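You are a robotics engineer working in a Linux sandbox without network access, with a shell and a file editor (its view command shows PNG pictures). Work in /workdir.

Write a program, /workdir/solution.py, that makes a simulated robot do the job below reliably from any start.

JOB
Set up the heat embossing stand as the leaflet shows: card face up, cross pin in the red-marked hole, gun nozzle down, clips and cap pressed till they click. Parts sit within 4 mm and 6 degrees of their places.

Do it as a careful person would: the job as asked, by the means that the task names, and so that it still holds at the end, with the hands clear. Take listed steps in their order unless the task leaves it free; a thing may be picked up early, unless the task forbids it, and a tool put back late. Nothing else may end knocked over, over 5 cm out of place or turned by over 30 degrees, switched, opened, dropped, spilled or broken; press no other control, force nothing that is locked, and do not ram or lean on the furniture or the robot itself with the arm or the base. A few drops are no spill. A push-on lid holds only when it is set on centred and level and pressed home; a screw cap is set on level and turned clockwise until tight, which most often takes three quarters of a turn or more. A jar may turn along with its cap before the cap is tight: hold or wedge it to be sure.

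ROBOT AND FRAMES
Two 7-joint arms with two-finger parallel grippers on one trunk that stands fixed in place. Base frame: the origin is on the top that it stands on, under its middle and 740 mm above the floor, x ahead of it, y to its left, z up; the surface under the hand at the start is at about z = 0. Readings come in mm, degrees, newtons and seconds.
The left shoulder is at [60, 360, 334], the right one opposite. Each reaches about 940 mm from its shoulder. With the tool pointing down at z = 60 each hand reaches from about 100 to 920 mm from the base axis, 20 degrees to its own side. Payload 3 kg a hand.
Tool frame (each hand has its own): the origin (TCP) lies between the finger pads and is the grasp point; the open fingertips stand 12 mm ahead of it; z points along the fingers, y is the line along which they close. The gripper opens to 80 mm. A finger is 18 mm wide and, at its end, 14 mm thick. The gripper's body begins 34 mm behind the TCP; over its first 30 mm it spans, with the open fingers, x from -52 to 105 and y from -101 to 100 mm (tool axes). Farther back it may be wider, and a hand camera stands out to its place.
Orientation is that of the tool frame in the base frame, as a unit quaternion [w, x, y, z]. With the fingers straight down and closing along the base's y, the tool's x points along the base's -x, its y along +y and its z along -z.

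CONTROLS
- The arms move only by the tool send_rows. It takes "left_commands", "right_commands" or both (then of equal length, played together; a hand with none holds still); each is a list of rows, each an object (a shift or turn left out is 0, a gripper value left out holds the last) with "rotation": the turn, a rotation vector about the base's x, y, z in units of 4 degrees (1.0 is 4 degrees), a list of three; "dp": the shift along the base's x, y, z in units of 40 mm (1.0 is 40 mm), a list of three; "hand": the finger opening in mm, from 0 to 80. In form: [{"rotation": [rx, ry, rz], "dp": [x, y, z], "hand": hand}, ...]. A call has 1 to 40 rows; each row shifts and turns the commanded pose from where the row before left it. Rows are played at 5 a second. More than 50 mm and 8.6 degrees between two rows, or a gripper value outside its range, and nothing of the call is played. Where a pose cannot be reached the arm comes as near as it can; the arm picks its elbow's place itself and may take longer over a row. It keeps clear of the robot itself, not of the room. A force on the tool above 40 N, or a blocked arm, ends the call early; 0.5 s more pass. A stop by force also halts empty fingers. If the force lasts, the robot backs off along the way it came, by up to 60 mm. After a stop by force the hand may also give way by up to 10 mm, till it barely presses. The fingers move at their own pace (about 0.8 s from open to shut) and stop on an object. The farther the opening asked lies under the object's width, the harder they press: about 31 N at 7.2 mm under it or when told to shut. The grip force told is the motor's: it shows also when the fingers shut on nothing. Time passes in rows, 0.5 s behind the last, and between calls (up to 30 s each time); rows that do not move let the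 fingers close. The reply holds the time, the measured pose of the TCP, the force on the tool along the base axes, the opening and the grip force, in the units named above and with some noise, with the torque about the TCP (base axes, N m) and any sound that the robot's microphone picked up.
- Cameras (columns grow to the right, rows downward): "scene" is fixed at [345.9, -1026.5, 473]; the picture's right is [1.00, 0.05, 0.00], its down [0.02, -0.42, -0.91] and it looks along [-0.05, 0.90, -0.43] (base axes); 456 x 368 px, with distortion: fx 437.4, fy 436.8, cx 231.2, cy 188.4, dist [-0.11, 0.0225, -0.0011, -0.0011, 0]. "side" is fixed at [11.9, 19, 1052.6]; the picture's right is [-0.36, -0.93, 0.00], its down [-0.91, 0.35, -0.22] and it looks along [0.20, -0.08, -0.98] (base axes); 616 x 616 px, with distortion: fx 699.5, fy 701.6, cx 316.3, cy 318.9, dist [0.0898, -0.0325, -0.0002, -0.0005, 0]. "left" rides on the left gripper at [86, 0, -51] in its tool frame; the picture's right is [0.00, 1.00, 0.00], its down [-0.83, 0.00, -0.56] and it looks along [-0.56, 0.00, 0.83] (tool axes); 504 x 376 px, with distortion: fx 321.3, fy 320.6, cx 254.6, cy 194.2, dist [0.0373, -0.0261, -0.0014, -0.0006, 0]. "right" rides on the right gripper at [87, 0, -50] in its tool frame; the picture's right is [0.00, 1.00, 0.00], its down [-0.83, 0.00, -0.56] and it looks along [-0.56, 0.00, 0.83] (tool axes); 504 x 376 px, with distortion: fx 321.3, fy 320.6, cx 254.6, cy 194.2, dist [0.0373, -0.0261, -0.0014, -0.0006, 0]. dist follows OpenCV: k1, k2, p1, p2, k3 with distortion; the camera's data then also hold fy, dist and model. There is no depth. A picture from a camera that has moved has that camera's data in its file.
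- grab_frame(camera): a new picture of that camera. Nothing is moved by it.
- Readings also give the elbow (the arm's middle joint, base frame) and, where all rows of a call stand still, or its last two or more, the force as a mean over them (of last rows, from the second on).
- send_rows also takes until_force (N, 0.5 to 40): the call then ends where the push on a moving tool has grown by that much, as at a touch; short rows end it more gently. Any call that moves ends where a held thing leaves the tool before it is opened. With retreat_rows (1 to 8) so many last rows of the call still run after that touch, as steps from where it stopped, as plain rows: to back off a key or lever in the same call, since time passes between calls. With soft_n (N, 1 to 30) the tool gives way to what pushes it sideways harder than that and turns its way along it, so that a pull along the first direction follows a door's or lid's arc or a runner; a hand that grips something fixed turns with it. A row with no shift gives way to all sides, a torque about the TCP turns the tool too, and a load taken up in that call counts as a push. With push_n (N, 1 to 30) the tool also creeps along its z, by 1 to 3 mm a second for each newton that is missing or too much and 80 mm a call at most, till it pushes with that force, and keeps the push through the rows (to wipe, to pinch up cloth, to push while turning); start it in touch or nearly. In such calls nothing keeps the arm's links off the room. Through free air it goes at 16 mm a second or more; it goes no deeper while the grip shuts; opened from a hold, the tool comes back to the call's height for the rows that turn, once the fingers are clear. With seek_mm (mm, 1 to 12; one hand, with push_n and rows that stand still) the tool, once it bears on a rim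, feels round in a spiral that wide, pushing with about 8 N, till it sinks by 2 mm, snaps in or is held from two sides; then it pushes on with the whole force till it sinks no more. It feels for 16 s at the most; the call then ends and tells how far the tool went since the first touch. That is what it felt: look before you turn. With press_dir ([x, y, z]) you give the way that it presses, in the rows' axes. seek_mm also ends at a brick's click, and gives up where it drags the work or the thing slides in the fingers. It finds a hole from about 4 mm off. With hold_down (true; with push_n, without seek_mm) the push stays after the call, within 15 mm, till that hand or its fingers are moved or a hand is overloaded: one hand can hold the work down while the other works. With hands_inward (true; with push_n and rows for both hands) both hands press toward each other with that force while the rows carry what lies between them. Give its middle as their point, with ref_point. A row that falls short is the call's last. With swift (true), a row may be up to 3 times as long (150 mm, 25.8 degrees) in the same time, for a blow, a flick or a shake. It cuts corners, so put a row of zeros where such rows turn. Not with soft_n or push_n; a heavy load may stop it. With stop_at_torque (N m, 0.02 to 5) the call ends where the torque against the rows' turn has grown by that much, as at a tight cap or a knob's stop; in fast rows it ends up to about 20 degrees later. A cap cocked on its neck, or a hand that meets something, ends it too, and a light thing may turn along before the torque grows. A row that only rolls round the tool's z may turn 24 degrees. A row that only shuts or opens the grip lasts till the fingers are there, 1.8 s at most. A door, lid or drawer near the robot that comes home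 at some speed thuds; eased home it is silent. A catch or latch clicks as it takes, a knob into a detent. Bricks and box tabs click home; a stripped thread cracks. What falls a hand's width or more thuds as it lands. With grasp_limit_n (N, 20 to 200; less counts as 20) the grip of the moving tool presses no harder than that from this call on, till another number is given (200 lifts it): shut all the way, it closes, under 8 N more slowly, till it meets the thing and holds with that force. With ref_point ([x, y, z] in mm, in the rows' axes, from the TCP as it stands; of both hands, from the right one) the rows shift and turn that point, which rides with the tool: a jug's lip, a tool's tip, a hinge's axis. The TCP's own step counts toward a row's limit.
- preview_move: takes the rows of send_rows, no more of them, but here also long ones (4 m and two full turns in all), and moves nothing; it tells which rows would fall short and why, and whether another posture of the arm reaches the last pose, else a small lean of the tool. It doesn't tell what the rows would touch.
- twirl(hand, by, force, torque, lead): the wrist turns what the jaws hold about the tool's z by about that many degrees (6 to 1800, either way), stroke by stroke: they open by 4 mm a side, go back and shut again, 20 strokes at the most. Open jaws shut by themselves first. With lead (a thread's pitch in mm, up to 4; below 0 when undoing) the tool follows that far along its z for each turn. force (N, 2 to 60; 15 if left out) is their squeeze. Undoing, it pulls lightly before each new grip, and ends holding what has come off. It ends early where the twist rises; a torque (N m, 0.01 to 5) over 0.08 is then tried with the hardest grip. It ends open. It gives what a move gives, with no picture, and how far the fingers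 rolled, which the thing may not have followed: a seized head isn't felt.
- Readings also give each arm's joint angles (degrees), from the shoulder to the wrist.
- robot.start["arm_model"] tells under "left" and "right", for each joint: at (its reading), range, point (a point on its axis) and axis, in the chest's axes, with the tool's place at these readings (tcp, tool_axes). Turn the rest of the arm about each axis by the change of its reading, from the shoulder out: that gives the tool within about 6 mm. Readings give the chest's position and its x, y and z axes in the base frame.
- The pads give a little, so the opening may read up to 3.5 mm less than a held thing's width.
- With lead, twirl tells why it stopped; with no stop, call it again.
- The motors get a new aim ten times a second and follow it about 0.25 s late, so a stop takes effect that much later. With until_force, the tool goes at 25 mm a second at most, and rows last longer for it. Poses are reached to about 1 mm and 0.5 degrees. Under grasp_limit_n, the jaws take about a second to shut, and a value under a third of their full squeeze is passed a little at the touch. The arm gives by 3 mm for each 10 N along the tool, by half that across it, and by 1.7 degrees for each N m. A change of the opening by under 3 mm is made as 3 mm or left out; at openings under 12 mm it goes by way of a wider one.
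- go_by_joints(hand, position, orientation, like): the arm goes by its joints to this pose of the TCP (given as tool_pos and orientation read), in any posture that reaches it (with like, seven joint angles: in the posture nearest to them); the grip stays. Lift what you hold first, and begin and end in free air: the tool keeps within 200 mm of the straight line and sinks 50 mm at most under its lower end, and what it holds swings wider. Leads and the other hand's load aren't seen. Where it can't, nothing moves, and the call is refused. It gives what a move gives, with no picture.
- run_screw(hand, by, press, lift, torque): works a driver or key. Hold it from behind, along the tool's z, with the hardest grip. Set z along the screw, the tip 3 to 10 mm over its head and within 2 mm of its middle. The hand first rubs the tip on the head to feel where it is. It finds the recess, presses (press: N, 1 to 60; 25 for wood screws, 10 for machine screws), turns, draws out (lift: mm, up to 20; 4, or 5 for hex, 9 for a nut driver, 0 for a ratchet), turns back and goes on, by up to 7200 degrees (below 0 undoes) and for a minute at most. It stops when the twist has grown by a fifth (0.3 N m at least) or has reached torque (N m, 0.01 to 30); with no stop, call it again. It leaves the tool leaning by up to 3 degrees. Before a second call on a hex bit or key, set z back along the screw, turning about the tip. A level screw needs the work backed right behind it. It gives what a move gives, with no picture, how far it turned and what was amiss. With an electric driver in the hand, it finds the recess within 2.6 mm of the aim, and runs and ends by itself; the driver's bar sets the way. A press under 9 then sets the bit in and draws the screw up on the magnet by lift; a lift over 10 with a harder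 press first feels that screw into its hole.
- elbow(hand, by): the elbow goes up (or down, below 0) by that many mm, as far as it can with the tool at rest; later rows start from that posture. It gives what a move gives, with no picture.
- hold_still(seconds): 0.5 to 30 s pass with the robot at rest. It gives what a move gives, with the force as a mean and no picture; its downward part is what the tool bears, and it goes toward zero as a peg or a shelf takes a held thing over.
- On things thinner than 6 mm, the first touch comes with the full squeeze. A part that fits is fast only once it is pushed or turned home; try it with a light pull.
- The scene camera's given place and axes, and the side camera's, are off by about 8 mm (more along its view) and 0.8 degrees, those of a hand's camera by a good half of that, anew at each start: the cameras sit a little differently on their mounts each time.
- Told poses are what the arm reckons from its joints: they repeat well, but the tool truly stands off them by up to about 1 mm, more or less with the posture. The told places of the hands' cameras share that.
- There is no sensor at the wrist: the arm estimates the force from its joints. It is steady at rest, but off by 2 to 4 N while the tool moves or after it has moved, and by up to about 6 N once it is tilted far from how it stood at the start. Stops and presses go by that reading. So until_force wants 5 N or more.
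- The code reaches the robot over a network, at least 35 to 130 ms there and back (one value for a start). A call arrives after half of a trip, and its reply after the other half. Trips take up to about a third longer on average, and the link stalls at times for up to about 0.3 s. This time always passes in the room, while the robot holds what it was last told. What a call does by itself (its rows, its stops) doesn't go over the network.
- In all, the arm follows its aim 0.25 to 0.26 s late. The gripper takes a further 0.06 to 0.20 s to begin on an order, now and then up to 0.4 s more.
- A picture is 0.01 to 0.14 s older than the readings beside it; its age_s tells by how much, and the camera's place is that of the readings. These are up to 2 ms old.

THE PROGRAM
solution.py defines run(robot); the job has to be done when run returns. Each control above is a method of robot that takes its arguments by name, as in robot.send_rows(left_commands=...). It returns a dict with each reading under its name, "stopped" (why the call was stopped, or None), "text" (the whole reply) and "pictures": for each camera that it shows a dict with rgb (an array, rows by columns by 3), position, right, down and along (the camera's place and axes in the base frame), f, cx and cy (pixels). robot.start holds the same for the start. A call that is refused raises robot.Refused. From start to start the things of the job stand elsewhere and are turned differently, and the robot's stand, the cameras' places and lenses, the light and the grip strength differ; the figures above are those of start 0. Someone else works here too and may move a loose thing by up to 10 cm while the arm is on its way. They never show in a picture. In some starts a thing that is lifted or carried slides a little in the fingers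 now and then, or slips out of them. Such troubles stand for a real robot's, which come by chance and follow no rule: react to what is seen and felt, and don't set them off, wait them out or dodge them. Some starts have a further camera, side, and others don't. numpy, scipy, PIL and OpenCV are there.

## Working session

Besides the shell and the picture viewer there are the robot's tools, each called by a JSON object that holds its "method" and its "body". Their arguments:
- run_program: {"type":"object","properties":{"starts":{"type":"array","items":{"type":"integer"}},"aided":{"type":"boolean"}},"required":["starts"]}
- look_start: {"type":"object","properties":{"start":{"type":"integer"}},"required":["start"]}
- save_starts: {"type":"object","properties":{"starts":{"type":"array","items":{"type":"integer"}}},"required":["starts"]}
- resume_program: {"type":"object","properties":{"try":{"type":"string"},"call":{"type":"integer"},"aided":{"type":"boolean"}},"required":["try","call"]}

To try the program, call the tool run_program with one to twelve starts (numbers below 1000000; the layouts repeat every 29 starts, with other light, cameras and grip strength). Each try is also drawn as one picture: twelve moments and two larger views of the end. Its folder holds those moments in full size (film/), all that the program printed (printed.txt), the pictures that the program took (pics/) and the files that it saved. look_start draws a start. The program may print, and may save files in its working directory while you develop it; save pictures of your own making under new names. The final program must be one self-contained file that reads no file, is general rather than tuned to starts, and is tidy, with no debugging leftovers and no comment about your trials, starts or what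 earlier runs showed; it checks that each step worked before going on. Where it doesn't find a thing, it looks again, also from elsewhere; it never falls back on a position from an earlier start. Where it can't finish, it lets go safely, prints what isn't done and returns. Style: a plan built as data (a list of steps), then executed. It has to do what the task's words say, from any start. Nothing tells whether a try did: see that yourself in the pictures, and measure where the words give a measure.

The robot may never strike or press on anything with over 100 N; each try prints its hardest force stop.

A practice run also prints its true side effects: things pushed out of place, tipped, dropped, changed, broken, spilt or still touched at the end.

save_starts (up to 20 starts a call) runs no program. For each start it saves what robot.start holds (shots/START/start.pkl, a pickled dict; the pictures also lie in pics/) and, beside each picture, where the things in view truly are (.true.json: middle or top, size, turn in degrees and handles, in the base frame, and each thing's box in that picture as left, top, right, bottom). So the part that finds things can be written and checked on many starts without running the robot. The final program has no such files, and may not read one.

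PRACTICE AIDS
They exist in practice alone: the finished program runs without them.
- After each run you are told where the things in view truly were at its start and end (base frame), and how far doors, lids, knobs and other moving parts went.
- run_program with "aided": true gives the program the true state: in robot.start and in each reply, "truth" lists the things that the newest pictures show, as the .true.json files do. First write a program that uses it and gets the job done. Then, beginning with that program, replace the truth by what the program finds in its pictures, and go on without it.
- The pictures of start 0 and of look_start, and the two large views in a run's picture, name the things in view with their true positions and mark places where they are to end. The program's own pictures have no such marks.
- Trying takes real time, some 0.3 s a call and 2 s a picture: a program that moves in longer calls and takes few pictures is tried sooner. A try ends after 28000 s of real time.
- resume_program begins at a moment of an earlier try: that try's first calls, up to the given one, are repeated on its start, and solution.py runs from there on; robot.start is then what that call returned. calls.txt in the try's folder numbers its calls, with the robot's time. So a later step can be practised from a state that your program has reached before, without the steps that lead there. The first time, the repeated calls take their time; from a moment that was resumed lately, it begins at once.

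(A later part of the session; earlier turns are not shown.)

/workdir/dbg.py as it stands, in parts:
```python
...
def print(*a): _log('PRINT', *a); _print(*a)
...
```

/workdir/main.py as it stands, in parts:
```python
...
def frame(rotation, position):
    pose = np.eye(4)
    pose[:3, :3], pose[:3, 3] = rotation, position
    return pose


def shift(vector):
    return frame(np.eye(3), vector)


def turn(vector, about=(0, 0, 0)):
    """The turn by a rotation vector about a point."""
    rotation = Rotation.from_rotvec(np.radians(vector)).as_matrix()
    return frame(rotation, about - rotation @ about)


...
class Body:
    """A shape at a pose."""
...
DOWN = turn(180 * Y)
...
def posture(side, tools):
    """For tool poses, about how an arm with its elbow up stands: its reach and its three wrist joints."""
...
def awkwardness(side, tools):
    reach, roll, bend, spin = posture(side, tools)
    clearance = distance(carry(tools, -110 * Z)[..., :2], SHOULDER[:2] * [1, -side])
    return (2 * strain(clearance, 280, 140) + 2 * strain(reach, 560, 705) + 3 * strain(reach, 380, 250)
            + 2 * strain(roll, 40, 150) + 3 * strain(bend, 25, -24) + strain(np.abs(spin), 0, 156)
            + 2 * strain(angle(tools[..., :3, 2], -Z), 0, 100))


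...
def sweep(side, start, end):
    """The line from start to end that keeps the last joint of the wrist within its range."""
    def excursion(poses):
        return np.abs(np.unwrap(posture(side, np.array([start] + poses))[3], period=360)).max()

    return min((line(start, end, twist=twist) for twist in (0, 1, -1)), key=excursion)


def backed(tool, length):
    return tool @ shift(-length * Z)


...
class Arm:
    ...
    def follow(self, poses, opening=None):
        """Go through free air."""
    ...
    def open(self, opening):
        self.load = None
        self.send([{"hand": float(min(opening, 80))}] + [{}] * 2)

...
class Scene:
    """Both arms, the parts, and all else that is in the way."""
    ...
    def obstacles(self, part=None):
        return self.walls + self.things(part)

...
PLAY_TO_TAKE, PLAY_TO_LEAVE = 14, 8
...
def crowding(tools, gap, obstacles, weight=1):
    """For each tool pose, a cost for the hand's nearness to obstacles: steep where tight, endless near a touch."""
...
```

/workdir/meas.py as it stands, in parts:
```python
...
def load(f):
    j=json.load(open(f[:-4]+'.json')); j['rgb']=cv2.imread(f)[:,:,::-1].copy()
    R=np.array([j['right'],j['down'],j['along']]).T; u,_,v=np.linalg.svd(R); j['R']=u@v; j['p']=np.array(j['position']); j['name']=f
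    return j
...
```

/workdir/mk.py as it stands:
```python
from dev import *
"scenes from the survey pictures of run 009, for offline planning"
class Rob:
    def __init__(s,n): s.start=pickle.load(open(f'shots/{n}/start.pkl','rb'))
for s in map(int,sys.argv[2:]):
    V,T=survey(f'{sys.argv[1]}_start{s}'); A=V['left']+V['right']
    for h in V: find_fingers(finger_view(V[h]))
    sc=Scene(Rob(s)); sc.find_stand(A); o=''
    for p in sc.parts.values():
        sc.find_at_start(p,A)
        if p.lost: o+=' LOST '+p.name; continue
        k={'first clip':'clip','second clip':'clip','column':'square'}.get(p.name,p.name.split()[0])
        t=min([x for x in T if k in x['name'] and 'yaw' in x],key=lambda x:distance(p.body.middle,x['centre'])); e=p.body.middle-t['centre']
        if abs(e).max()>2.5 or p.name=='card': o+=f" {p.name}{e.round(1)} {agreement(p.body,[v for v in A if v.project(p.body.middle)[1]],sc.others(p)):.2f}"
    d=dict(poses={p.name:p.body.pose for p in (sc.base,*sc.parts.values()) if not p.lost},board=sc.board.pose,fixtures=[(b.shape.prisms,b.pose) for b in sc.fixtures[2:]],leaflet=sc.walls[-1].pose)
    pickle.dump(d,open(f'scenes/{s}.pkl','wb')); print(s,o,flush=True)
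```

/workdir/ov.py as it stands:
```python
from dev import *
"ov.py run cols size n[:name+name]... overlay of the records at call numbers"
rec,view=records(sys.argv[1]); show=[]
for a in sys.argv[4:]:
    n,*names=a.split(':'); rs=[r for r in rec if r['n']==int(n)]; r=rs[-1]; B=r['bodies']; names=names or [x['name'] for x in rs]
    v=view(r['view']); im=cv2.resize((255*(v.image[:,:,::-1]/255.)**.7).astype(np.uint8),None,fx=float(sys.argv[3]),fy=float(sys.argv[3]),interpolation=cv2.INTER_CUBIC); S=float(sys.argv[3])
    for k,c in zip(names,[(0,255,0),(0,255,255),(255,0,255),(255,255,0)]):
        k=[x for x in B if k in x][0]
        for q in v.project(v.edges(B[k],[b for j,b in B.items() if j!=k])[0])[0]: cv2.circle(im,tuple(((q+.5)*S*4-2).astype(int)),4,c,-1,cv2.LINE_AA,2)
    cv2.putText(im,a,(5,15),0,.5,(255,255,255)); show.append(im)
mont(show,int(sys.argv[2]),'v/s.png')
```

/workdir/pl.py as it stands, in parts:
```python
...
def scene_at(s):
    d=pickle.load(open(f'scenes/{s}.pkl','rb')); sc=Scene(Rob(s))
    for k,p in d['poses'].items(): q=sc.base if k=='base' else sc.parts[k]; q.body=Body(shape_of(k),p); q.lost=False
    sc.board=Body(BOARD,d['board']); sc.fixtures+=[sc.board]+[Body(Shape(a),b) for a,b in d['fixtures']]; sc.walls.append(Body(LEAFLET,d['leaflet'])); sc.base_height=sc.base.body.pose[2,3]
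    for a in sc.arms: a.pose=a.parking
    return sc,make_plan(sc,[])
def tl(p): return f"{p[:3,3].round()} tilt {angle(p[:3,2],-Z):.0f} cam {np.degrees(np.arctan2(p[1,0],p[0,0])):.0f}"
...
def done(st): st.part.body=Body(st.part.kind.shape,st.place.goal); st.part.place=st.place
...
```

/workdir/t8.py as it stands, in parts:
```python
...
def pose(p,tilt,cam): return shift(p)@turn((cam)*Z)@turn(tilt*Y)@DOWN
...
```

```bash
cd /workdir && (python3 mk.py 037 18 19 20 21 22 23 > /tmp/mk1.txt 2>&1 & python3 mk.py 037 24 25 26 27 28 > /tmp/mk2.txt 2>&1; wait); cat /tmp/mk1.txt /tmp/mk2.txt; awk '{k=$2" "$3" "$4; n[k]++; if($5<1){ if($0~/ROOM/) r[k]++; else f[k]++}} END{for(k in n) print k, n[k], "room",r[k]+0,"fail",f[k]+0}' /tmp/mc1.txt | sort
```

```text
18  card[-0.2 -0.8 -1.2] 0.72
19  card[ 0.  -0.5 -0.7] 0.76
20  card[ 0.  -0.3 -0.4] 0.74
21  card[-0.9 -0.2 -1.1] 0.74
22  card[-0.5  0.8 -0.9] 0.80
23  card[-0.4  0.1 -0.9] 0.71
24  card[-0.6  0.2 -0.7] 0.80
25  card[-0.5  0.5 -0.5] 0.67 gold pot[16.6  0.4  1.6] 0.38
26  card[-0.1  0.6 -0.1] 0.72
27  card[ 0.8 -0.1 -0.4] 0.86
28  card[-0.7 -0.6 -0.7] 0.80
cap drop 0 36 room 0 fail 2
cap moved 0 18 room 0 fail 0
card drop 0 4 room 1 fail 0
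card moved 0 18 room 0 fail 0
column drop 90 36 room 0 fail 32
column moved 90 18 room 0 fail 17
copper_pot drop 0 19 room 0 fail 0
copper_pot drop 88 17 room 0 fail 6
copper_pot moved 0 15 room 0 fail 0
copper_pot moved 88 3 room 0 fail 1
first_clip drop 0 36 room 1 fail 0
first_clip moved 0 18 room 0 fail 0
gold_pot drop 0 24 room 0 fail 0
gold_pot drop 88 12 room 1 fail 2
gold_pot moved 0 13 room 0 fail 0
gold_pot moved 88 5 room 0 fail 1
gun drop 90 32 room 0 fail 2
gun moved 90 18 room 0 fail 2
holder drop 0 36 room 0 fail 7
holder moved 0 18 room 0 fail 1
pin drop 90 36 room 1 fail 21
pin moved 90 18 room 2 fail 2
second_clip drop 0 36 room 0 fail 0
second_clip moved 0 18 room 0 fail 0
silver_pot drop 0 23 room 0 fail 0
silver_pot drop 88 13 room 0 fail 2
silver_pot moved 0 16 room 0 fail 0
silver_pot moved 88 2 room 0 fail 0
tile drop 0 35 room 0 fail 0
tile moved 0 18 room 0 fail 0
```

```bash
cd /workdir && for s in 19 22; do echo == $s; grep -v preview_move runs/037_start$s/log.txt | grep -E "find|PRINT|leg .* pot|shut|refine" | cut -c1-170 | uniq | tail -22; done
```

```text
== 19
[67 103] shut 55.2 [24. 28. 2. 136. -35. 14. -106.] [411. 11. 12. -128.]
[87 129] refine card e[-0.1 -0.5 -1. ] lean 0.0/0 yaw 0.1/-90 0.87 13
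[94 138] shut 53.5 [42. 41. 22. 109. -28. 47. -8.] [540. 6. 43. -23.]
[112 158] refine first clip e[0.2 -0.7 -0. ] lean 0.0/0 0.80 13
[119 168] shut 16.5 [59. 26. 13. 136. -45. 35. -28.] [405. 22. 30. -48.]
[140 192] refine second clip e[0.2 -0.7 -0. ] lean 0.0/0 0.82 13
[147 200] shut 16.9 [57. 34. 15. 124. -21. 25. -31.] [476. 0. 23. -46.]
[166 225] leg gold pot left [248. -183. 40.] tilt 0 cam 60 -> [330. -237. 53.] tilt 0 cam 70 0.8s
[174 236] refine gold pot e[0.4 -1. -0.2] lean 0.0/0 0.59 13
[174 236] leg gold pot left [248. -183. 40.] tilt 0 cam 60 -> [330. -237. 53.] tilt 0 cam 70 0.8s
[180 244] shut 34.1 [54. 34. 16. 120. -19. 28. -36.] [494. 0. 27. -49.]
[191 256] leg copper pot left [122. -75. 17.] tilt 4 cam 2 -> [453. 163. 26.] tilt 4 cam -135 STAGE 1.0s
[197 262] refine copper pot e[0.8 -0.5 -0.2] lean 88.0/88 0.65 13
[197 262] leg copper pot left [123. -75. 17.] tilt 4 cam 1 -> [453. 163. 26.] tilt 4 cam -135 STAGE 1.1s
[203 270] shut 33.0 [56. 27. 20. 142. -47. 18. -59.] [369. 6. 12. -91.]
[213 287] leg copper pot left [453. 164. 27.] tilt 47 cam -135 -> [382. -236. 54.] tilt 42 cam 30 0.4s
[220 293] refine copper pot e[1.1 -0.7 0.9] lean 89.1/88 0.60 2
[220 293] leg copper pot left [453. 164. 27.] tilt 47 cam -135 -> [382. -236. 54.] tilt 42 cam 30 0.4s
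[227 301] shut 33.9 [3. 32. 10. 128. 41. 56. 24.] [456. 41. 59. 30.]
[248 331] PRINT Trying again, as no grip on the silver pot leaves the hand enough room.
[248 331] PRINT Stopping, as the silver pot could not be brought to its place.
[248 331] PRINT Not done: stand the silver pot in its ring; stand the column in its socket; push the pin through the red-marked hole; lower the holder down the column ont
== 22
[54 54] find holder e[-1.1 0.8 -0. ] lean 0.0/0 yaw -0.0/-90
[54 54] find card e[-0.5 0.8 -0.9] lean 0.0/0 yaw 0.2/-90
[54 54] find tile e[-0.3 0.8 -0. ] lean 0.0/0 yaw -159.4/-69
[54 54] find pin e[0.5 -0. -0. ] lean 90.0/91
[54 54] find first clip e[-0.4 0.8 -0. ] lean 0.0/0
[54 54] find second clip e[-0.3 0.7 -0. ] lean 0.0/0
[54 54] find gold pot e[0.4 -0.7 -0.2] lean 88.0/88
[54 54] find copper pot e[-0.4 -0.1 -0.2] lean 0.0/0
[54 54] find silver pot e[-0.4 0.1 -0.2] lean 0.0/0
[54 54] find cap e[-0.3 0.3 -0. ] lean 0.0/0
[60 90] refine tile e[-0.6 1.4 -0. ] lean 0.0/0 yaw -159.3/-69 0.91 13
[67 99] shut 55.2 [8. 21. -2. 148. -24. 16. -40.] [352. 10. 16. -53.]
[85 124] refine card e[-0.6 0.6 -2.1] lean 3.9/0 yaw 0.3/-90 0.64 13
[92 133] shut 53.2 [57. 47. 10. 98. -19. 35. -10.] [585. 4. 34. -20.]
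[121 156] refine first clip e[2.7 -0.9 -0. ] lean 0.0/0 0.64 1
[139 168] refine first clip e[-0.3 -0.3 -0. ] lean 0.0/0 0.83 2
[146 177] shut 16.5 [66. 56. 5. 83. 57. 59. 50.] [627. 55. 60. 60.]
[173 210] refine second clip e[-0.3 0.1 -0. ] lean 0.0/0 0.46 13
[180 219] shut 16.5 [69. 36. 5. 117. -7. 27. -41.] [508. 0. 27. -45.]
[201 245] PRINT Trying again, as no grip on the gold pot leaves the hand enough room.
[201 245] PRINT Stopping, as the gold pot could not be brought to its place.
[201 245] PRINT Not done: stand the gold pot in its ring; stand the copper pot in its ring; stand the silver pot in its ring; stand the column in its socket; push the pin
```

```bash
cd /workdir && for f in runs/0[12]*_start*/log.txt runs/03*_start*/log.txt; do grep -H -E "left the fingers|seems to have|not where it was|slid too" $f | head -3 | sed 's/runs\///; s/\/log.txt//; s/PRINT Trying again, as//' ; done | cut -c1-100
```

```text
015_start1:[112 200] PRINT press the second clip on its stud: the second clip is not where it was
015_start1:[112 200] EXC Trouble('the second clip is not where it was')
017_start1:[174 313] PRINT stand the copper pot in its ring: the copper pot is not where it was
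017_start1:[174 313] EXC Trouble('the copper pot is not where it was')
018_start1:[201 569] PRINT push the pin through the red-marked hole: the pin is not where it was
018_start1:[201 569] EXC Trouble('the pin is not where it was')
020_start1:[174 270]  the copper pot is not where it was.
020_start3:[195 283]  the copper pot has left the fingers.
020_start3:[1186 1646]  the cap is not where it was.
022_start0:[95 142]  the card has left the fingers.
022_start10:[436 786]  the gun is not where it was.
022_start2:[417 835]  the gun is not where it was.
022_start5:[111 178]  the first clip is not where it was.
030_start14:[109 158]  the card is not where it was.
030_start14:[477 644]  the gun is not where it was.
030_start15:[401 511]  the gun is not where it was.
030_start16:[225 298]  the copper pot has left the fingers.
037_start18:[99 142]  the card has left the fingers.
037_start18:[163 227]  the card is not where it was.
037_start18:[205 283]  the card is not where it was.
037_start20:[71 107]  the tile has left the fingers.
037_start20:[404 531]  the cap has left the fingers.
037_start21:[182 247]  the gold pot has left the fingers.
037_start21:[205 283]  the gold pot is not where it was.
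037_start23:[169 222]  the gold pot is not where it was.
037_start24:[109 162]  the card is not where it was.
037_start27:[240 310]  the silver pot has left the fingers.
037_start28:[228 320]  the second clip has left the fingers.
```

```bash
cd /workdir && cat > why.py <<'E'
from pl import *
def why(sc,part,pose,play,lead):
    "count where the candidates die"
    kind=part.kind; spins=np.array([turn(s*Z) for s in kind.spins]); tools=pose@spins@np.array([g for g,_ in kind.grips])[:,None]
    T=tools.reshape(-1,4,4); body=Body(kind.shape,pose)
    aw=np.array([awkwardness(a.side,T) for a in sc.arms]); print('cands',len(T),'awk ok',np.isfinite(aw).sum(1))
    names={id(p.body):p.name for p in (sc.base,*sc.parts.values())}; names[id(TABLE)]='table'; names[id(sc.board)]='board'; names[id(body)]='self'
    for i,w in enumerate(sc.walls): names[id(w)]=f'wall{i}'
    obs=sc.obstacles(part)+[body]
    ok=np.flatnonzero(np.isfinite(crowding(T,kind.width+play,[TABLE,sc.board,body]))); print('floor ok',len(ok),'and awk',np.isfinite(aw[:,ok]).sum(1))
    rows=[]
    for i in ok:
        bl=[names.get(id(o),'fix') for o in obs if any(np.isinf(crowding(m[None],kind.width+play,[o]))[0] for m in (T[i],backed(T[i],22),backed(T[i],45),*([shift(lead)@T[i]] if o is not body else [])))]
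        rows.append((len(bl)+np.isinf(aw[:,i]).all(),tl(T[i]),aw[:,i].round(1),bl,[np.round(posture(a.side,T[i])) for a in sc.arms]))
    for r in sorted(rows,key=lambda r:r[0])[:12]: print(*r[1:])
if __name__=='__main__':
    s=int(sys.argv[1]); sc,plan=scene_at(s)
    for st in plan:
        if sys.argv[2] in st.part.name: break
        done(st)
    p=st.part
    if len(sys.argv)>3: p.body=Body(p.kind.shape,pickle.load(open(f'/tmp/mc_{s}_{p.name[:3]}.pkl','rb')))
    print(p.name,p.body.middle,p.body.pose[:3,2],p.body.pose[:3,0]); why(sc,p,p.body.pose,PLAY_TO_TAKE,20*Z)
E
python3 why.py 19 silver; python3 why.py 22 gold
```

```text
silver pot [ 132.81 -198.35   16.8 ] [-1.   -0.    0.03] [-0.03 -0.   -1.  ]
cands 1044 awk ok [391 378]
floor ok 14 and awk [13  0]
[ 121. -198.   17.] tilt 52 cam 0 [ 2. inf] ['wall6'] [array([520.,  58.,  58.,   1.]), array([196.,  65.,  45.,  35.])]
[ 121. -198.   17.] tilt 46 cam 0 [1.9 inf] ['wall6'] [array([511.,  54.,  51.,  -4.]), array([180.,  66.,  38.,  29.])]
[ 121. -198.   17.] tilt 40 cam 0 [1.8 inf] ['wall6'] [array([503.,  48.,  45.,  -9.]), array([166.,  67.,  31.,  22.])]
[ 121. -198.   17.] tilt 34 cam 0 [1.7 inf] ['wall6'] [array([497.,  42.,  39., -15.]), array([156.,  67.,  23.,  13.])]
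[ 121. -198.   17.] tilt 28 cam 0 [1.6 inf] ['wall6'] [array([491.,  36.,  34., -21.]), array([149.,  63.,  12.,   0.])]
[ 121. -198.   17.] tilt 22 cam -180 [2.5 inf] ['wall6'] [array([487.,  28.,  29., 153.]), array([146.,  56.,   0., 165.])]
[ 121. -198.   17.] tilt 22 cam 0 [1.5 inf] ['wall6'] [array([487.,  28.,  29., -27.]), array([146.,  56.,   0., -15.])]
[ 121. -198.   17.] tilt 16 cam -180 [2.3 inf] ['wall6'] [array([485.,  21.,  26., 146.]), array([142.,  45., -12., 148.])]
[ 121. -198.   17.] tilt 16 cam 0 [1.5 inf] ['wall6'] [array([485.,  21.,  26., -34.]), array([142.,  45., -12., -32.])]
[ 121. -198.   17.] tilt 10 cam -180 [2.1 inf] ['wall6'] [array([484.,  13.,  24., 140.]), array([137.,  33., -21., 136.])]
[ 121. -198.   17.] tilt 10 cam 0 [1.4 inf] ['wall6'] [array([484.,  13.,  24., -40.]), array([137.,  33., -21., -44.])]
[ 121. -198.   17.] tilt 4 cam -180 [ 2. inf] ['wall6'] [array([484.,   5.,  23., 133.]), array([134.,  14., -26., 124.])]
gold pot [126.42 -38.68  16.8 ] [-1.    0.07  0.03] [-0.03  0.   -1.  ]
cands 1044 awk ok [583 556]
floor ok 14 and awk [12 11]
[114. -38.  17.] tilt 4 cam -4 [1.1 3.5] ['wall3'] [array([328.,   6.,   6., -51.]), array([261.,   7.,  -1., -44.])]
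[114. -38.  17.] tilt 16 cam -4 [0.9 2.9] ['wall3', 'wall4'] [array([328.,  26.,   9., -33.]), array([265.,  28.,   6., -23.])]
[114. -38.  17.] tilt 10 cam -4 [1.  3.3] ['wall3', 'wall4'] [array([327.,  16.,   6., -42.]), array([262.,  18.,   1., -33.])]
[114. -38.  17.] tilt 4 cam 176 [1.6 4.2] ['wall3', 'wall4'] [array([328.,   6.,   6., 129.]), array([261.,   7.,  -1., 136.])]
[114. -38.  17.] tilt 52 cam -4 [0.7 1.1] ['wall2', 'wall3', 'wall4'] [array([371.,  65.,  51.,  13.]), array([326.,  60.,  51.,  20.])]
[114. -38.  17.] tilt 46 cam -4 [0.6 1.3] ['wall2', 'wall3', 'wall4'] [array([359.,  61.,  43.,   7.]), array([312.,  57.,  43.,  15.])]
[114. -38.  17.] tilt 40 cam -4 [0.5 1.5] ['wall2', 'wall3', 'wall4'] [array([350.,  56.,  35.,  -0.]), array([299.,  54.,  36.,   9.])]
[114. -38.  17.] tilt 34 cam -4 [0.5 1.8] ['wall2', 'wall3', 'wall4'] [array([342.,  50.,  27.,  -7.]), array([288.,  49.,  28.,   2.])]
[114. -38.  17.] tilt 28 cam -4 [0.6 2. ] ['wall2', 'wall3', 'wall4'] [array([335.,  43.,  20., -15.]), array([278.,  43.,  20.,  -6.])]
[114. -38.  17.] tilt 22 cam -4 [0.7 2.4] ['wall2', 'wall3', 'wall4'] [array([331.,  35.,  14., -24.]), array([271.,  36.,  12., -14.])]
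[114. -38.  17.] tilt 16 cam 176 [1.8 inf] ['wall2', 'wall3', 'wall4'] [array([328.,  26.,   9., 147.]), array([265.,  28.,   6., 157.])]
[114. -38.  17.] tilt 10 cam 176 [1.7 4.1] ['wall2', 'wall3', 'wall4'] [array([327.,  16.,   6., 138.]), array([262.,  18.,   1., 147.])]
```

```bash
cd /workdir && grep -E " column " /tmp/mc1.txt | head -30 | cut -c1-120; python3 why.py 5 column x
```

```text
0 column moved 90 0 [485.  10.  19.] [104. 211.] base:23
0 column drop 90 1 [416. -98.  33.] [ 35. 103.] 
0 column drop 90 0 [442. -65.  19.] [ 61. 136.] base:9 holder:21 tile*:56 second clip*:36
1 column moved 90 0 [447.  50.  19.] [ 17. 150.] base:2 holder:1 second clip*:49
1 column drop 90 0 [481. -21.  33.] [51. 78.] base:-0 holder:45 card*:26 tile*:22 second clip*:15
1 column drop 90 0 [487.   0.  33.] [ 57. 100.] base:-0 holder:28 card*:46 tile*:42 second clip*:36
2 column moved 90 0 [543. 162.  19.] [114. 262.] holder:47
2 column drop 90 0 [473.   6.  32.] [ 43. 106.] base:-0 holder:33 card*:38 tile*:34 second clip*:22
2 column drop 90 0 [495. -11.  32.] [66. 89.] base:-0 card*:17 tile*:13 second clip*:3
3 column moved 90 0 [520.  42.  19.] [ 89. 142.] base:4
3 column drop 90 0 [491.  31.  19.] [ 60. 132.] base:2 holder:12 tile*:60 second clip*:45
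3 column drop 90 0 [459.  44.  19.] [ 28. 145.] base:14 holder:17 tile*:59 second clip*:38
4 column moved 90 0 [531.  58.  19.] [102. 109.] base:5
4 column drop 90 0 [495.  86.  19.] [ 65. 137.] base:9 holder:11 second clip*:47
4 column drop 90 0 [461.  78.  19.] [ 32. 129.] base:1 holder:42 card*:41 tile*:37 second clip*:14
5 column moved 90 0 [450.  39.  33.] [69. 90.] base:0 holder:36 card*:50 tile*:46 second clip*:42
5 column drop 90 0 [421.  57.  33.] [ 41. 108.] base:0 holder:16 card*:41 tile*:38 second clip*:31
5 column drop 90 0 [429.  45.  33.] [49. 96.] base:0 holder:47 card*:29 tile*:25 second clip*:11
6 column moved 90 0 [439. 116.  19.] [ 10. 216.] base:22 holder:1 second clip*:50
6 column drop 90 0 [467.  41.  19.] [ 38. 141.] base:6 holder:12 tile*:60 second clip*:42
6 column drop 90 0 [466.  40.  19.] [ 37. 140.] base:0 holder:3 second clip*:46
7 column moved 90 0 [473. 129.  19.] [ 43. 280.] 
7 column drop 90 0 [480.  -3.  19.] [ 51. 147.] base:20 holder:11 second clip*:44
7 column drop 90 0 [489.   1.  19.] [ 60. 151.] base:17 holder:27 card*:57 tile*:52 second clip*:32
8 column moved 90 0 [427. 155.  19.] [ -4. 256.] holder:24
8 column drop 90 0 [491.  44.  19.] [ 61. 144.] base:1 holder:41 card*:41 tile*:37 second clip*:17
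8 column drop 90 0 [477.  38.  19.] [ 47. 139.] base:1 holder:1 second clip*:51
9 column moved 90 0 [516.  29.  19.] [ 85. 230.] 
9 column drop 90 0 [471. -75.  19.] [ 40. 126.] base:1 holder:5 card*:41 tile*:37 second clip*:14
9 column drop 90 0 [ 497. -116.   33.] [66. 84.] base:0 holder:4 card*:43 tile*:40 second clip*:35
column [429.14  44.76  33.14] [-0.92  0.4   0.  ] [-0.  0. -1.]
cands 76 awk ok [56 38]
floor ok 10 and awk [10  9]
[377.  68.  33.] tilt 40 cam -24 [4.1 0.3] ['base', 'second clip'] [array([322.,  46., -24., -81.]), array([458.,  52.,  40., -12.])]
[377.  68.  33.] tilt 30 cam -24 [4.5 0.2] ['base', 'second clip'] [array([302.,  39., -24., -83.]), array([450.,  40.,  30., -23.])]
[377.  68.  33.] tilt 20 cam 156 [3.4 0.9] ['base', 'second clip'] [array([309.,  17., -17.,  79.]), array([447.,  27.,  23., 145.])]
[377.  68.  33.] tilt 20 cam -24 [3.6 0.1] ['base', 'second clip'] [array([ 309.,   17.,  -17., -101.]), array([447.,  27.,  23., -35.])]
[377.  68.  33.] tilt 10 cam 156 [1.7 0.8] ['base', 'second clip'] [array([327.,   6.,  -3.,  70.]), array([448.,  13.,  20., 133.])]
[377.  68.  33.] tilt 10 cam -24 [2.  0.1] ['base', 'second clip'] [array([ 327.,    6.,   -3., -110.]), array([448.,  13.,  20., -47.])]
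[377.  68.  33.] tilt 0 cam 156 [0.5 0.6] ['base', 'second clip'] [array([354.,   0.,  12.,  64.]), array([453.,   0.,  22., 122.])]
[377.  68.  33.] tilt 0 cam -24 [0.9 0.1] ['base', 'second clip'] [array([ 354.,    0.,   12., -116.]), array([453.,   0.,  22., -58.])]
[377.  68.  33.] tilt 50 cam -24 [1.6 0.6] ['base', 'holder', 'second clip'] [array([325.,  92.,  15., -32.]), array([469.,  61.,  51.,  -2.])]
[377.  68.  33.] tilt 30 cam 156 [4.6 inf] ['base', 'holder', 'second clip'] [array([302.,  39., -24.,  97.]), array([450.,  40.,  30., 157.])]
```

```bash
cd /workdir && grep -v preview_move runs/037_start24/log.txt | cut -c1-170 | head -60; grep preview_move runs/037_start24/log.txt | sed -n '1,3p;100,103p' | cut -c1-250
```

```text
[54 55] find gun e[-0.4 0.1 -0. ] lean 90.0/90
[54 55] find holder e[-1.3 0.3 -0. ] lean 0.0/0 yaw -0.0/-90
[54 55] find card e[-0.6 0.2 -0.7] lean 0.0/0 yaw 0.1/-90
[54 55] find tile e[-0.5 0.2 -0. ] lean 0.0/0 yaw 15.0/105
[54 55] find pin e[0.3 0. -0. ] lean 90.0/91
[54 55] find first clip e[0.1 -0.2 -0. ] lean 0.0/0
[54 55] find second clip e[-0.5 0.5 -0.2] lean 27.4/29
[54 55] find gold pot e[-0.5 0.1 -0.2] lean 0.0/0
[54 55] find copper pot e[-0.4 -0. -0.2] lean 0.0/0
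[54 55] find silver pot e[-0.4 -0.4 -0.2] lean 0.0/0
[54 55] find cap e[0.1 0.3 0.6] lean 24.7/25
[54 55] leg tile right [406. 223. 23.] tilt 0 cam -75 -> [352. -65. 37.] tilt 0 cam -90 1.8s
[62 94] refine tile e[-0.2 0. -0. ] lean 0.0/0 yaw 15.1/105 0.47 13
[62 94] leg tile right [407. 223. 23.] tilt 0 cam -75 -> [352. -65. 37.] tilt 0 cam -90 1.7s
[71 108] PRINT Trying again, as the hand touched something on its way to the tile.
[71 108] leg tile left [410. 213. 25.] tilt 16 cam 105 -> [352. -76. 39.] tilt 16 cam 90 1.7s
[79 118] refine tile e[-0. 0.7 -0. ] lean 0.0/0 yaw 15.1/105 0.70 14
[79 118] leg tile left [410. 214. 25.] tilt 16 cam 105 -> [352. -76. 39.] tilt 16 cam 90 1.7s
[86 128] shut 55.5 [31. 19. -6. 150. -26. 23. -26.] [343. 15. 23. -37.]
[90 133] load tile e[0.5 1.2 0.2] lean 5.1/5 yaw -179.8/90 0.39
[90 133] track base e[0.4 1.3 -0.3] lean 0.0/0 yaw 0.0/-90 0.27 |
[93 137] settle [0.3 0. -0. ] [50. 32. 8. 117. -20. 51. -16.] [509. 11. 51. -24.]
[94 138] feel touch [0.1 -1. 5.9] F [0.9, 0.5, 0.1] gap 55.5
[95 143] wiggle [352.8 -76.5 41.6] [0.3, 0.5, -0.2]
[96 144] short -0.0
[100 149] track base e[0.3 1.4 -0.4] lean 0.0/0 yaw -0.0/-90 0.65 |
[100 149] confirm ok tile e[0.7 1.5 0. ] lean 0.2/0 yaw -179.7/90 0.94
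[100 149] leg card right [329. 205. 31.] tilt 24 cam -90 -> [352. -64. 44.] tilt 24 cam -90 0.3s
[107 160] elbow right [239. -119. 463.] -> [198. -101. 478.] [59. 49. 12. 81. -18. 74. -14.] tool moved 0.7
[109 162] refine NO card e[-7.6 0.2 -0.7] lean 0.0/0 yaw 0.1/-88 0.19 12
[109 162] PRINT Trying again, as the card is not where it was.
[121 177] track base e[0. 0.4 -0.5] lean 0.0/0 yaw 0.4/-90 0.59 |
[121 177] find card e[-0.7 -0.3 -1.4] lean 0.0/0 yaw 2.3/-88
[121 177] leg card left [336. 205. 30.] tilt 24 cam 92 -> [352. -65. 44.] tilt 24 cam 90 0.3s
[129 191] refine card e[0.4 0.4 -1.5] lean 0.0/0 yaw 2.2/-88 0.64 4
[129 191] leg card left [337. 205. 30.] tilt 24 cam 92 -> [352. -65. 44.] tilt 24 cam 90 0.3s
[135 199] shut 53.6 [40. 15. -7. 157. -40. 28. -17.] [300. 24. 28. -33.]
[139 204] load card e[0.5 1. 0.4] lean 0.4/0 yaw 0.7/-89 0.84
[139 204] track base e[0.6 1.5 -0.3] lean 0.0/0 yaw 0.1/-90 0.63 |
[142 207] settle [-0.3 -0.2 -0.4] [53. 32. 6. 117. -19. 54. -17.] [509. 13. 54. -24.]
[143 209] feel touch [0. 0.1 7.5] F [0.7, 0.7, 2.1] gap 53.6
[144 213] wiggle [353.2 -64. 46.6] [2.7, 0.5, 5.5]
[145 215] feel touch [-0.1 -0. 7.7] F [0.9, 1.8, 1.5] gap 53.6
[145 215] short 5.7
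[148 216] load card e[0. 1.1 -0.6] lean 0.5/0 yaw 0.3/-90 0.85
[148 216] track base e[0.7 1.3 -0.3] lean 0.0/0 yaw 0.2/-90 0.66 |
[150 219] settle [0.2 0.1 0. ] [53. 32. 6. 116. -19. 55. -17.] [511. 13. 54. -23.]
[151 220] feel touch [-0.1 -0.5 7.7] F [0.8, 1.1, 1.0] gap 53.6
[152 225] wiggle [353.3 -64.1 46.4] [1.8, -0.2, 5.3]
[153 226] feel touch [0. -0.1 7.5] F [0.6, 1.2, 2.0] gap 53.6
[153 226] short 5.5
[156 228] load card e[0.7 0.4 0.1] lean 0.1/1 yaw -0.1/-90 0.86
[156 228] track base e[0.7 1.2 -0.3] lean 0.0/0 yaw 0.2/-90 0.66 |
[158 230] settle [-0.2 -0.1 0.2] [53. 32. 6. 117. -19. 55. -17.] [510. 13. 54. -23.]
[159 232] feel touch [0.2 -0.1 7.9] F [0.0, 0.5, 0.9] gap 53.6
[160 237] wiggle [352.9 -62.5 46.6] [1.9, -0.9, 6.1]
[161 238] feel touch [-0.2 -0.1 7.8] F [-0.1, -0.3, 3.7] gap 53.6
[161 238] short 5.8
[164 240] load card e[0.5 1. 0.3] lean 0.4/0 yaw 0.1/-90 0.86
[164 240] track base e[0.9 1.4 -0.2] lean 0.0/0 yaw 0.3/-90 0.63 |
[303 432] preview_move right hand would fall short = row 13 (row 13: the arm would meet the robot's body; short by 31.0 mm and 0.0 degrees; no clear posture reaches the last pose from here; it does with
[304 432] preview_move right hand would fall short = row 16 (row 16: the arm would meet the robot's body; short by 31.0 mm and 0.0 degrees; no clear posture reaches the last pose from here; it does with
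[305 432] preview_move right hand would fall short = row 19 (row 19: the arm would meet the robot's body; short by 31.0 mm and 0.0 degrees; no clear posture reaches the last pose from here; it does with
[402 432] preview_move right hand would fall short = row 34, 35 (row 34: the arm would meet the robot's body; short by 6.0 mm and 0.0 degrees; no clear posture reaches the last pose from here; it does wi
[403 432] preview_move right hand would fall short = row 21, 22 (row 21: the arm would meet the robot's body; short by 6.0 mm and 0.0 degrees; no clear posture reaches the last pose from here; it does wi
[404 432] preview_move right hand would fall short = row 23, 24 (row 23: the arm would meet the robot's body; short by 6.0 mm and 0.0 degrees; no clear posture reaches the last pose from here; it does wi
[405 432] preview_move right hand would fall short = row 11, 13, 14 (row 11: the arm would meet the robot's body; short by 5.0 mm and 0.0 degrees; no clear posture reaches the last pose from here; it doe
```

```bash
cd /workdir && grep -v preview_move runs/037_start24/log.txt | cut -c1-170 | sed -n '61,400p' | grep -v -E "feel|wiggle|track|settle|load" | head -50; grep preview_move runs/037_start24/log.txt | sed -n '1p;60p' | cut -c1-450; sed -n '62,72p' runs/037_start24/calls.txt | cut -c1-200; python3 - <<'E'
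import pickle
st=pickle.load(open('/workdir/shots/24/start.pkl','rb'))
print(st['arm_model'])
E
```

```text
[170 251] short 5.9
[178 264] short 5.6
[185 275] short 5.5
[193 286] short 5.6
[200 297] short 5.5
[208 309] short 5.8
[219 324] short 6.2
[226 335] short 5.7
[235 349] short 5.7
[242 357] short 0.9
[244 360] PRINT Trying again, as the card is held up 6 mm short of its place.
[244 360] leg card right [337. 206. 31.] tilt 24 cam -88 -> [353. -64. 44.] tilt 24 cam -90 0.3s
[251 371] elbow right [254. -125. 452.] -> [193. -98. 476.] [61. 50. 9. 80. -17. 73. -16.] tool moved 0.5
[253 372] refine card e[0.3 -0.7 -1.2] lean 0.0/0 yaw 2.4/-88 0.89 1
[253 372] leg card right [337. 204. 30.] tilt 24 cam -88 -> [353. -64. 44.] tilt 24 cam -90 0.3s
[259 379] shut 53.6 [60. 51. 9. 85. -18. 67. -16.] [628. 10. 66. -21.]
[267 389] short 3.9
[271 393] confirm ok card e[0.8 -0.9 2. ] lean 0.1/0 yaw 0.3/-90 0.75
[271 393] leg first clip right [117. 205. 19.] tilt 20 cam -30 -> [352. -118. 53.] tilt 20 cam 0 1.0s
[276 400] elbow right [201. -166. 556.] -> [141. -149. 570.] [62. 30. 19. 127. 29. 21. -99.] tool moved 0.8
[278 400] refine first clip e[0. -0.2 -0. ] lean 0.0/0 0.39 13
[278 400] leg first clip right [117. 205. 19.] tilt 20 cam -30 -> [352. -118. 53.] tilt 20 cam 0 1.0s
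[284 409] shut 16.7 [65. 36. 18. 124. 30. 17. -99.] [473. 26. 19. -88.]
[292 422] short 1.2
[297 427] send_rows heard = snap -0.6 27.5
[302 432] confirm ok first clip e[-0. -0.3 -1.7] lean 0.8/0 0.84
[302 432] leg second clip right [159. 281. 25.] tilt 29 cam -37 -> [352. -12. 53.] tilt 40 cam -180 1.3s
[308 432] leg second clip right [159. 281. 25.] tilt 29 cam -37 -> [352. -12. 53.] tilt 40 cam -180 1.3s
[314 432] leg second clip right [159. 281. 25.] tilt 29 cam -37 -> [352. -12. 53.] tilt 40 cam -180 1.3s
[320 432] leg second clip right [159. 281. 25.] tilt 29 cam -37 -> [352. -12. 53.] tilt 40 cam -180 1.2s
[326 432] leg second clip right [159. 281. 25.] tilt 29 cam -37 -> [352. -12. 53.] tilt 40 cam -180 1.2s
[332 432] leg second clip right [159. 281. 25.] tilt 16 cam -14 -> [352. -12. 53.] tilt 40 cam -180 1.2s
[338 432] leg second clip right [159. 281. 25.] tilt 29 cam -37 -> [352. -12. 53.] tilt 40 cam -180 1.3s
[344 432] leg second clip right [159. 281. 25.] tilt 16 cam -14 -> [352. -12. 53.] tilt 40 cam -180 1.3s
[350 432] leg second clip right [158. 281. 26.] tilt 33 cam -45 -> [352. -12. 55.] tilt 40 cam -180 1.3s
[356 432] leg second clip right [159. 281. 25.] tilt 16 cam -14 -> [352. -12. 53.] tilt 40 cam -180 1.4s
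[362 432] leg second clip right [158. 281. 26.] tilt 33 cam -45 -> [352. -12. 55.] tilt 40 cam -180 1.3s
[368 432] leg second clip right [159. 281. 25.] tilt 16 cam -14 -> [352. -12. 53.] tilt 40 cam -180 1.5s
[374 432] leg second clip right [158. 281. 26.] tilt 33 cam -45 -> [352. -12. 55.] tilt 40 cam -180 1.3s
[380 432] leg second clip right [159. 281. 25.] tilt 16 cam -14 -> [352. -12. 53.] tilt 40 cam -180 1.3s
[386 432] leg second clip right [159. 281. 25.] tilt 29 cam -37 -> [352. -12. 53.] tilt 40 cam -180 1.3s
[392 432] leg second clip right [159. 281. 25.] tilt 16 cam -14 -> [352. -12. 53.] tilt 40 cam -180 1.4s
[398 432] leg second clip right [158. 281. 26.] tilt 33 cam -45 -> [352. -12. 55.] tilt 40 cam -180 1.3s
[404 432] leg second clip right [159. 281. 25.] tilt 16 cam -14 -> [352. -12. 53.] tilt 40 cam -180 1.2s
[410 432] leg second clip right [158. 281. 26.] tilt 33 cam -45 -> [352. -12. 55.] tilt 40 cam -180 1.3s
[416 432] leg second clip right [159. 281. 25.] tilt 16 cam -14 -> [352. -12. 53.] tilt 40 cam -180 1.2s
[422 432] leg second clip right [159. 281. 25.] tilt 29 cam -37 -> [352. -12. 53.] tilt 40 cam -180 1.2s
[428 432] leg second clip right [158. 281. 26.] tilt 33 cam -45 -> [352. -12. 55.] tilt 40 cam -180 1.2s
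[434 432] leg second clip right [159. 281. 25.] tilt 16 cam -14 -> [352. -12. 53.] tilt 40 cam -180 1.3s
[440 432] leg second clip right [159. 281. 25.] tilt 24 cam -29 -> [352. -12. 53.] tilt 40 cam -180 1.2s
[303 432] preview_move right hand would fall short = row 13 (row 13: the arm would meet the robot's body; short by 31.0 mm and 0.0 degrees; no clear posture reaches the last pose from here; it does with
[362 432] preview_move right hand would fall short = row 22, 23, 24 (row 22: the arm would meet the robot's body; short by 26.0 mm and 0.0 degrees; no clear posture reaches the last pose from here; it do
62 94.5 s grab_frame
63 96.9 s preview_move
64 97.0 s preview_move
65 98.0 s send_rows
66 100.4 s send_rows
67 101.6 s send_rows
68 102.6 s send_rows
69 104.9 s send_rows
70 106.5 s send_rows
71 107.5 s send_rows
72 109.3 s preview_move
{'left': {'at': [8.94, -3.47, 4.83, 129.79, 0.36, 53.65, 13.54], 'range': [[-164.0, 164.0], [-99.0, 99.0], [-164.0, 164.0], [6.0, 174.0], [-164.0, 164.0], [-33.0, 179.0], [-209.0, 119.0]], 'point': [[60.0, 360.0, 0.0], [60.0, 360.0, 0.0], [41.1, 363.0, 315.5], [121.1, 343.4, 320.4], [469.2, 259.0, 159.4], [469.2, 259.0, 159.4], [554.8, 238.4, 52.4]], 'axis': [[0.0, 0.0, -1.0], [0.1554, 0.9879, 0.0], [0.0598, -0.0094, -0.9982], [0.2378, 0.9713, 0.0051], [-0.7832, 0.1886, 0.5925], [0.2342, 0.9722, 0.0], [-0.0002, 0.0, 1.0]], 'slides': [False, False, False, False, False, False, False], 'tcp': [554.8, 238.4, -47.6], 'tool_axes': [[-1.0, 0.0001, -0.0002], [0.0001, 1.0, 0.0], [0.0002, 0.0, -1.0]]}, 'right': {'at': [-3.19, -9.55, 16.11, 142.24, 3.62, 46.99, 10.27], 'range': [[-164.0, 164.0], [-99.0, 99.0], [-164.0, 164.0], [6.0, 174.0], [-164.0, 164.0], [-33.0, 179.0], [-209.0, 119.0]], 'point': [[60.0, -360.0, 0.0], [60.0, -360.0, 0.0], [7.6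, -357.1, 311.7], [87.0, -338.6, 324.8], [417.7, -273.6, 123.2], [417.7, -273.6, 123.2], [504.3, -257.9, 16.2]], 'axis': [[0.0, 0.0, 1.0], [0.0557, 0.9984, 0.0], [-0.1657, 0.0092, 0.9861], [-0.2197, 0.9745, -0.046], [0.7198, 0.13, -0.6819], [-0.1776, 0.9841, 0.0002], [0.0003, 0.0002, -1.0]], 'slides': [False, False, False, False, False, False, False], 'tcp': [504.3, -257.9, -83.8], 'tool_axes': [[-1.0, 0.0006, -0.0003], [0.0006, 1.0, 0.0002], [0.0003, 0.0002, -1.0]]}}
```

View /workdir/runs/037_start24/film.png

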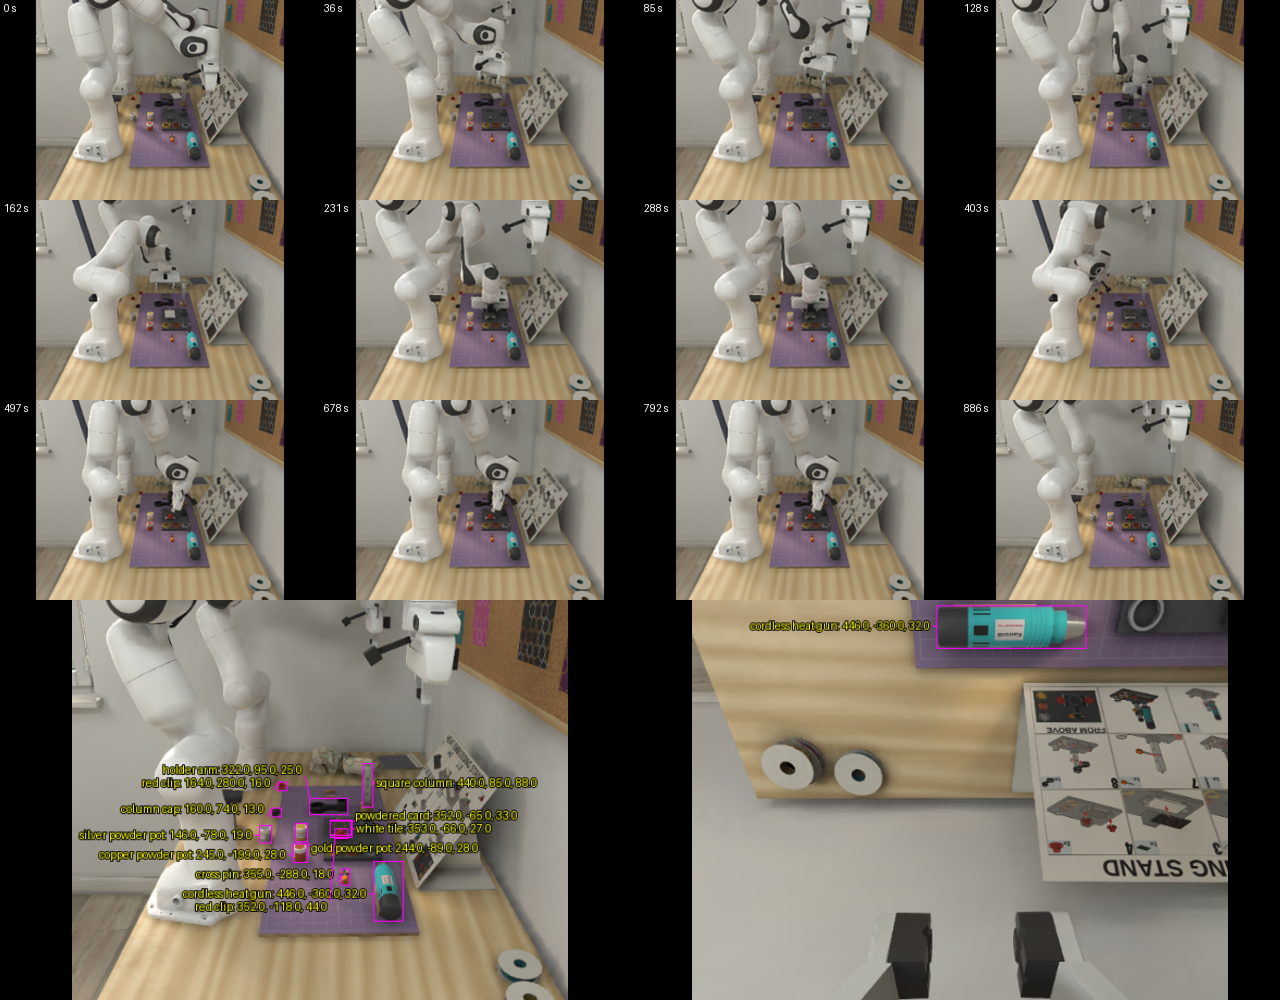

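```bash
cd /workdir && cat exp.py; cat > x4.py <<'E'
def run(robot):
    import pickle
    sc=Scene(robot); rng=np.random.default_rng(1); out=[]
    for a in sc.arms: a.follow(sweep(a.side,a.pose,a.parking))
    for a in sc.arms:
        a.follow(sweep(a.side,a.pose,frame(DOWN[:3,:3],[380,0,250])))
        for k in range(420):
            target=['other','other','post','own'][k%4]
            c=np.array({'other':[60,-360*a.side,0],'post':[0,0,0],'own':[60,360*a.side,0]}[target],float)
            az={'other':a.side*rng.uniform(0,100),'post':rng.uniform(-60,60),'own':-a.side*rng.uniform(0,90)}[target]
            out_=turn(az*Z)[:3,0]; z=rng.choice([18,25,45,70]); tilt=rng.uniform(0,55); ld=az+rng.uniform(-120,120); spin=rng.uniform(0,360)
            R=turn(tilt*np.cross(Z,turn(ld*Z)[:3,0]))@turn(spin*Z)@DOWN
            p0=shift(c+340*out_+z*Z)@R; p1=shift(c+60*out_+z*Z)@R
            if np.isinf(awkwardness(a.side,p0[None])[0]): continue
            path=sweep(a.side,a.pose,p0); path=path[::-len(path)//12][::-1]+[p1]
            try: r=robot.preview_move(**{a.name+'_commands':a.rows(path)})
            except robot.Refused as e: continue
            out.append((a.side,target,p0,p1,len(path),r['text']))
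        a.follow(sweep(a.side,a.pose,a.parking))
    pickle.dump(out,open('prev.pkl','wb')); print(len(out),out[0][-1],out[1][-1])
E
python3 exp.py x4.py; python3 ov.py 037_start24 2 1.3 62:tile:card 79:tile:card 109:card 129:card
```

```text
import sys,glob
"exp.py file: solution.py = sources + experiment"
s=''.join(open(f).read() for f in sorted(glob.glob('/workdir/src/*.py')))+'\n\n'+open(sys.argv[1]).read()
compile(s,'s','exec'); open('/workdir/solution.py','w').write(s)
```

{"method": "run_program", "body": {"starts": [24]}}

```text
start 24: the program ran to its end; ended at 72 s after 631 calls; force stops 0; side effects: none; picture: runs/038_start24/film.png
truly, at the start (base frame, mm): gold powder pot middle [244.0, -89.0, 28.0], turned 35.0 degrees; copper powder pot middle [245.0, -199.0, 28.0], turned -155.0 degrees; silver powder pot middle [146.0, -78.0, 19.0], turned -100.0 degrees; white tile middle [407.0, 223.0, 13.0], turned 105.0 degrees; powdered card middle [330.0, 205.0, 20.0], turned -90.0 degrees; square column middle [440.0, 85.0, 88.0], turned -90.0 degrees; cross pin middle [355.0, -288.0, 18.0], turned 152.0 degrees; holder arm middle [322.0, 95.0, 25.0], turned -90.0 degrees; cordless heat gun middle [446.0, -360.0, 32.0], turned -180.0 degrees; red clip middle [117.0, 205.0, 9.0], turned -67.0 degrees; red clip middle [164.0, 280.0, 16.0], turned 170.0 degrees; column cap middle [160.0, 74.0, 13.0], turned -92.0 degrees; heat stand leaflet middle [620.0, -122.0, 133.0], turned -90.0 degrees; stand base middle [380.0, -100.0, 31.0], turned -90.0 degrees; purple project board middle [335.0, -100.0, 16.0], turned -90.0 degrees; napkin middle [381.0, 461.0, 27.0], its own corners [[279.0, 567.0, 45.0], [317.0, 430.0, 0.0], [472.0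, 365.0, 8.0], [531.0, 446.0, 15.0]], 23% lying open
truly, at the end (base frame, mm): gold powder pot middle [244.0, -89.0, 28.0], turned 35.0 degrees; copper powder pot middle [245.0, -199.0, 28.0], turned -155.0 degrees; silver powder pot middle [146.0, -78.0, 19.0], turned -100.0 degrees; white tile middle [407.0, 223.0, 13.0], turned 105.0 degrees; powdered card middle [330.0, 205.0, 20.0], turned -90.0 degrees; square column middle [440.0, 85.0, 88.0], turned -90.0 degrees; cross pin middle [355.0, -288.0, 18.0], turned 152.0 degrees; holder arm middle [322.0, 95.0, 25.0], turned -90.0 degrees; cordless heat gun middle [446.0, -360.0, 32.0], turned -180.0 degrees; red clip middle [117.0, 205.0, 9.0], turned -67.0 degrees; red clip middle [164.0, 280.0, 16.0], turned 170.0 degrees; column cap middle [160.0, 74.0, 13.0], turned -92.0 degrees
625 left hand would fall short: row 10 (row 10: the arm would meet the robot's body; short by 125.0 mm and 0.0 degrees; no clear posture reaches the last pose from here) left hand would fall short: row 13 (row 13: the arm would meet the robot's body; short by 25.0 mm and 0.0 degrees; no clear posture reaches the last pose from here)
```

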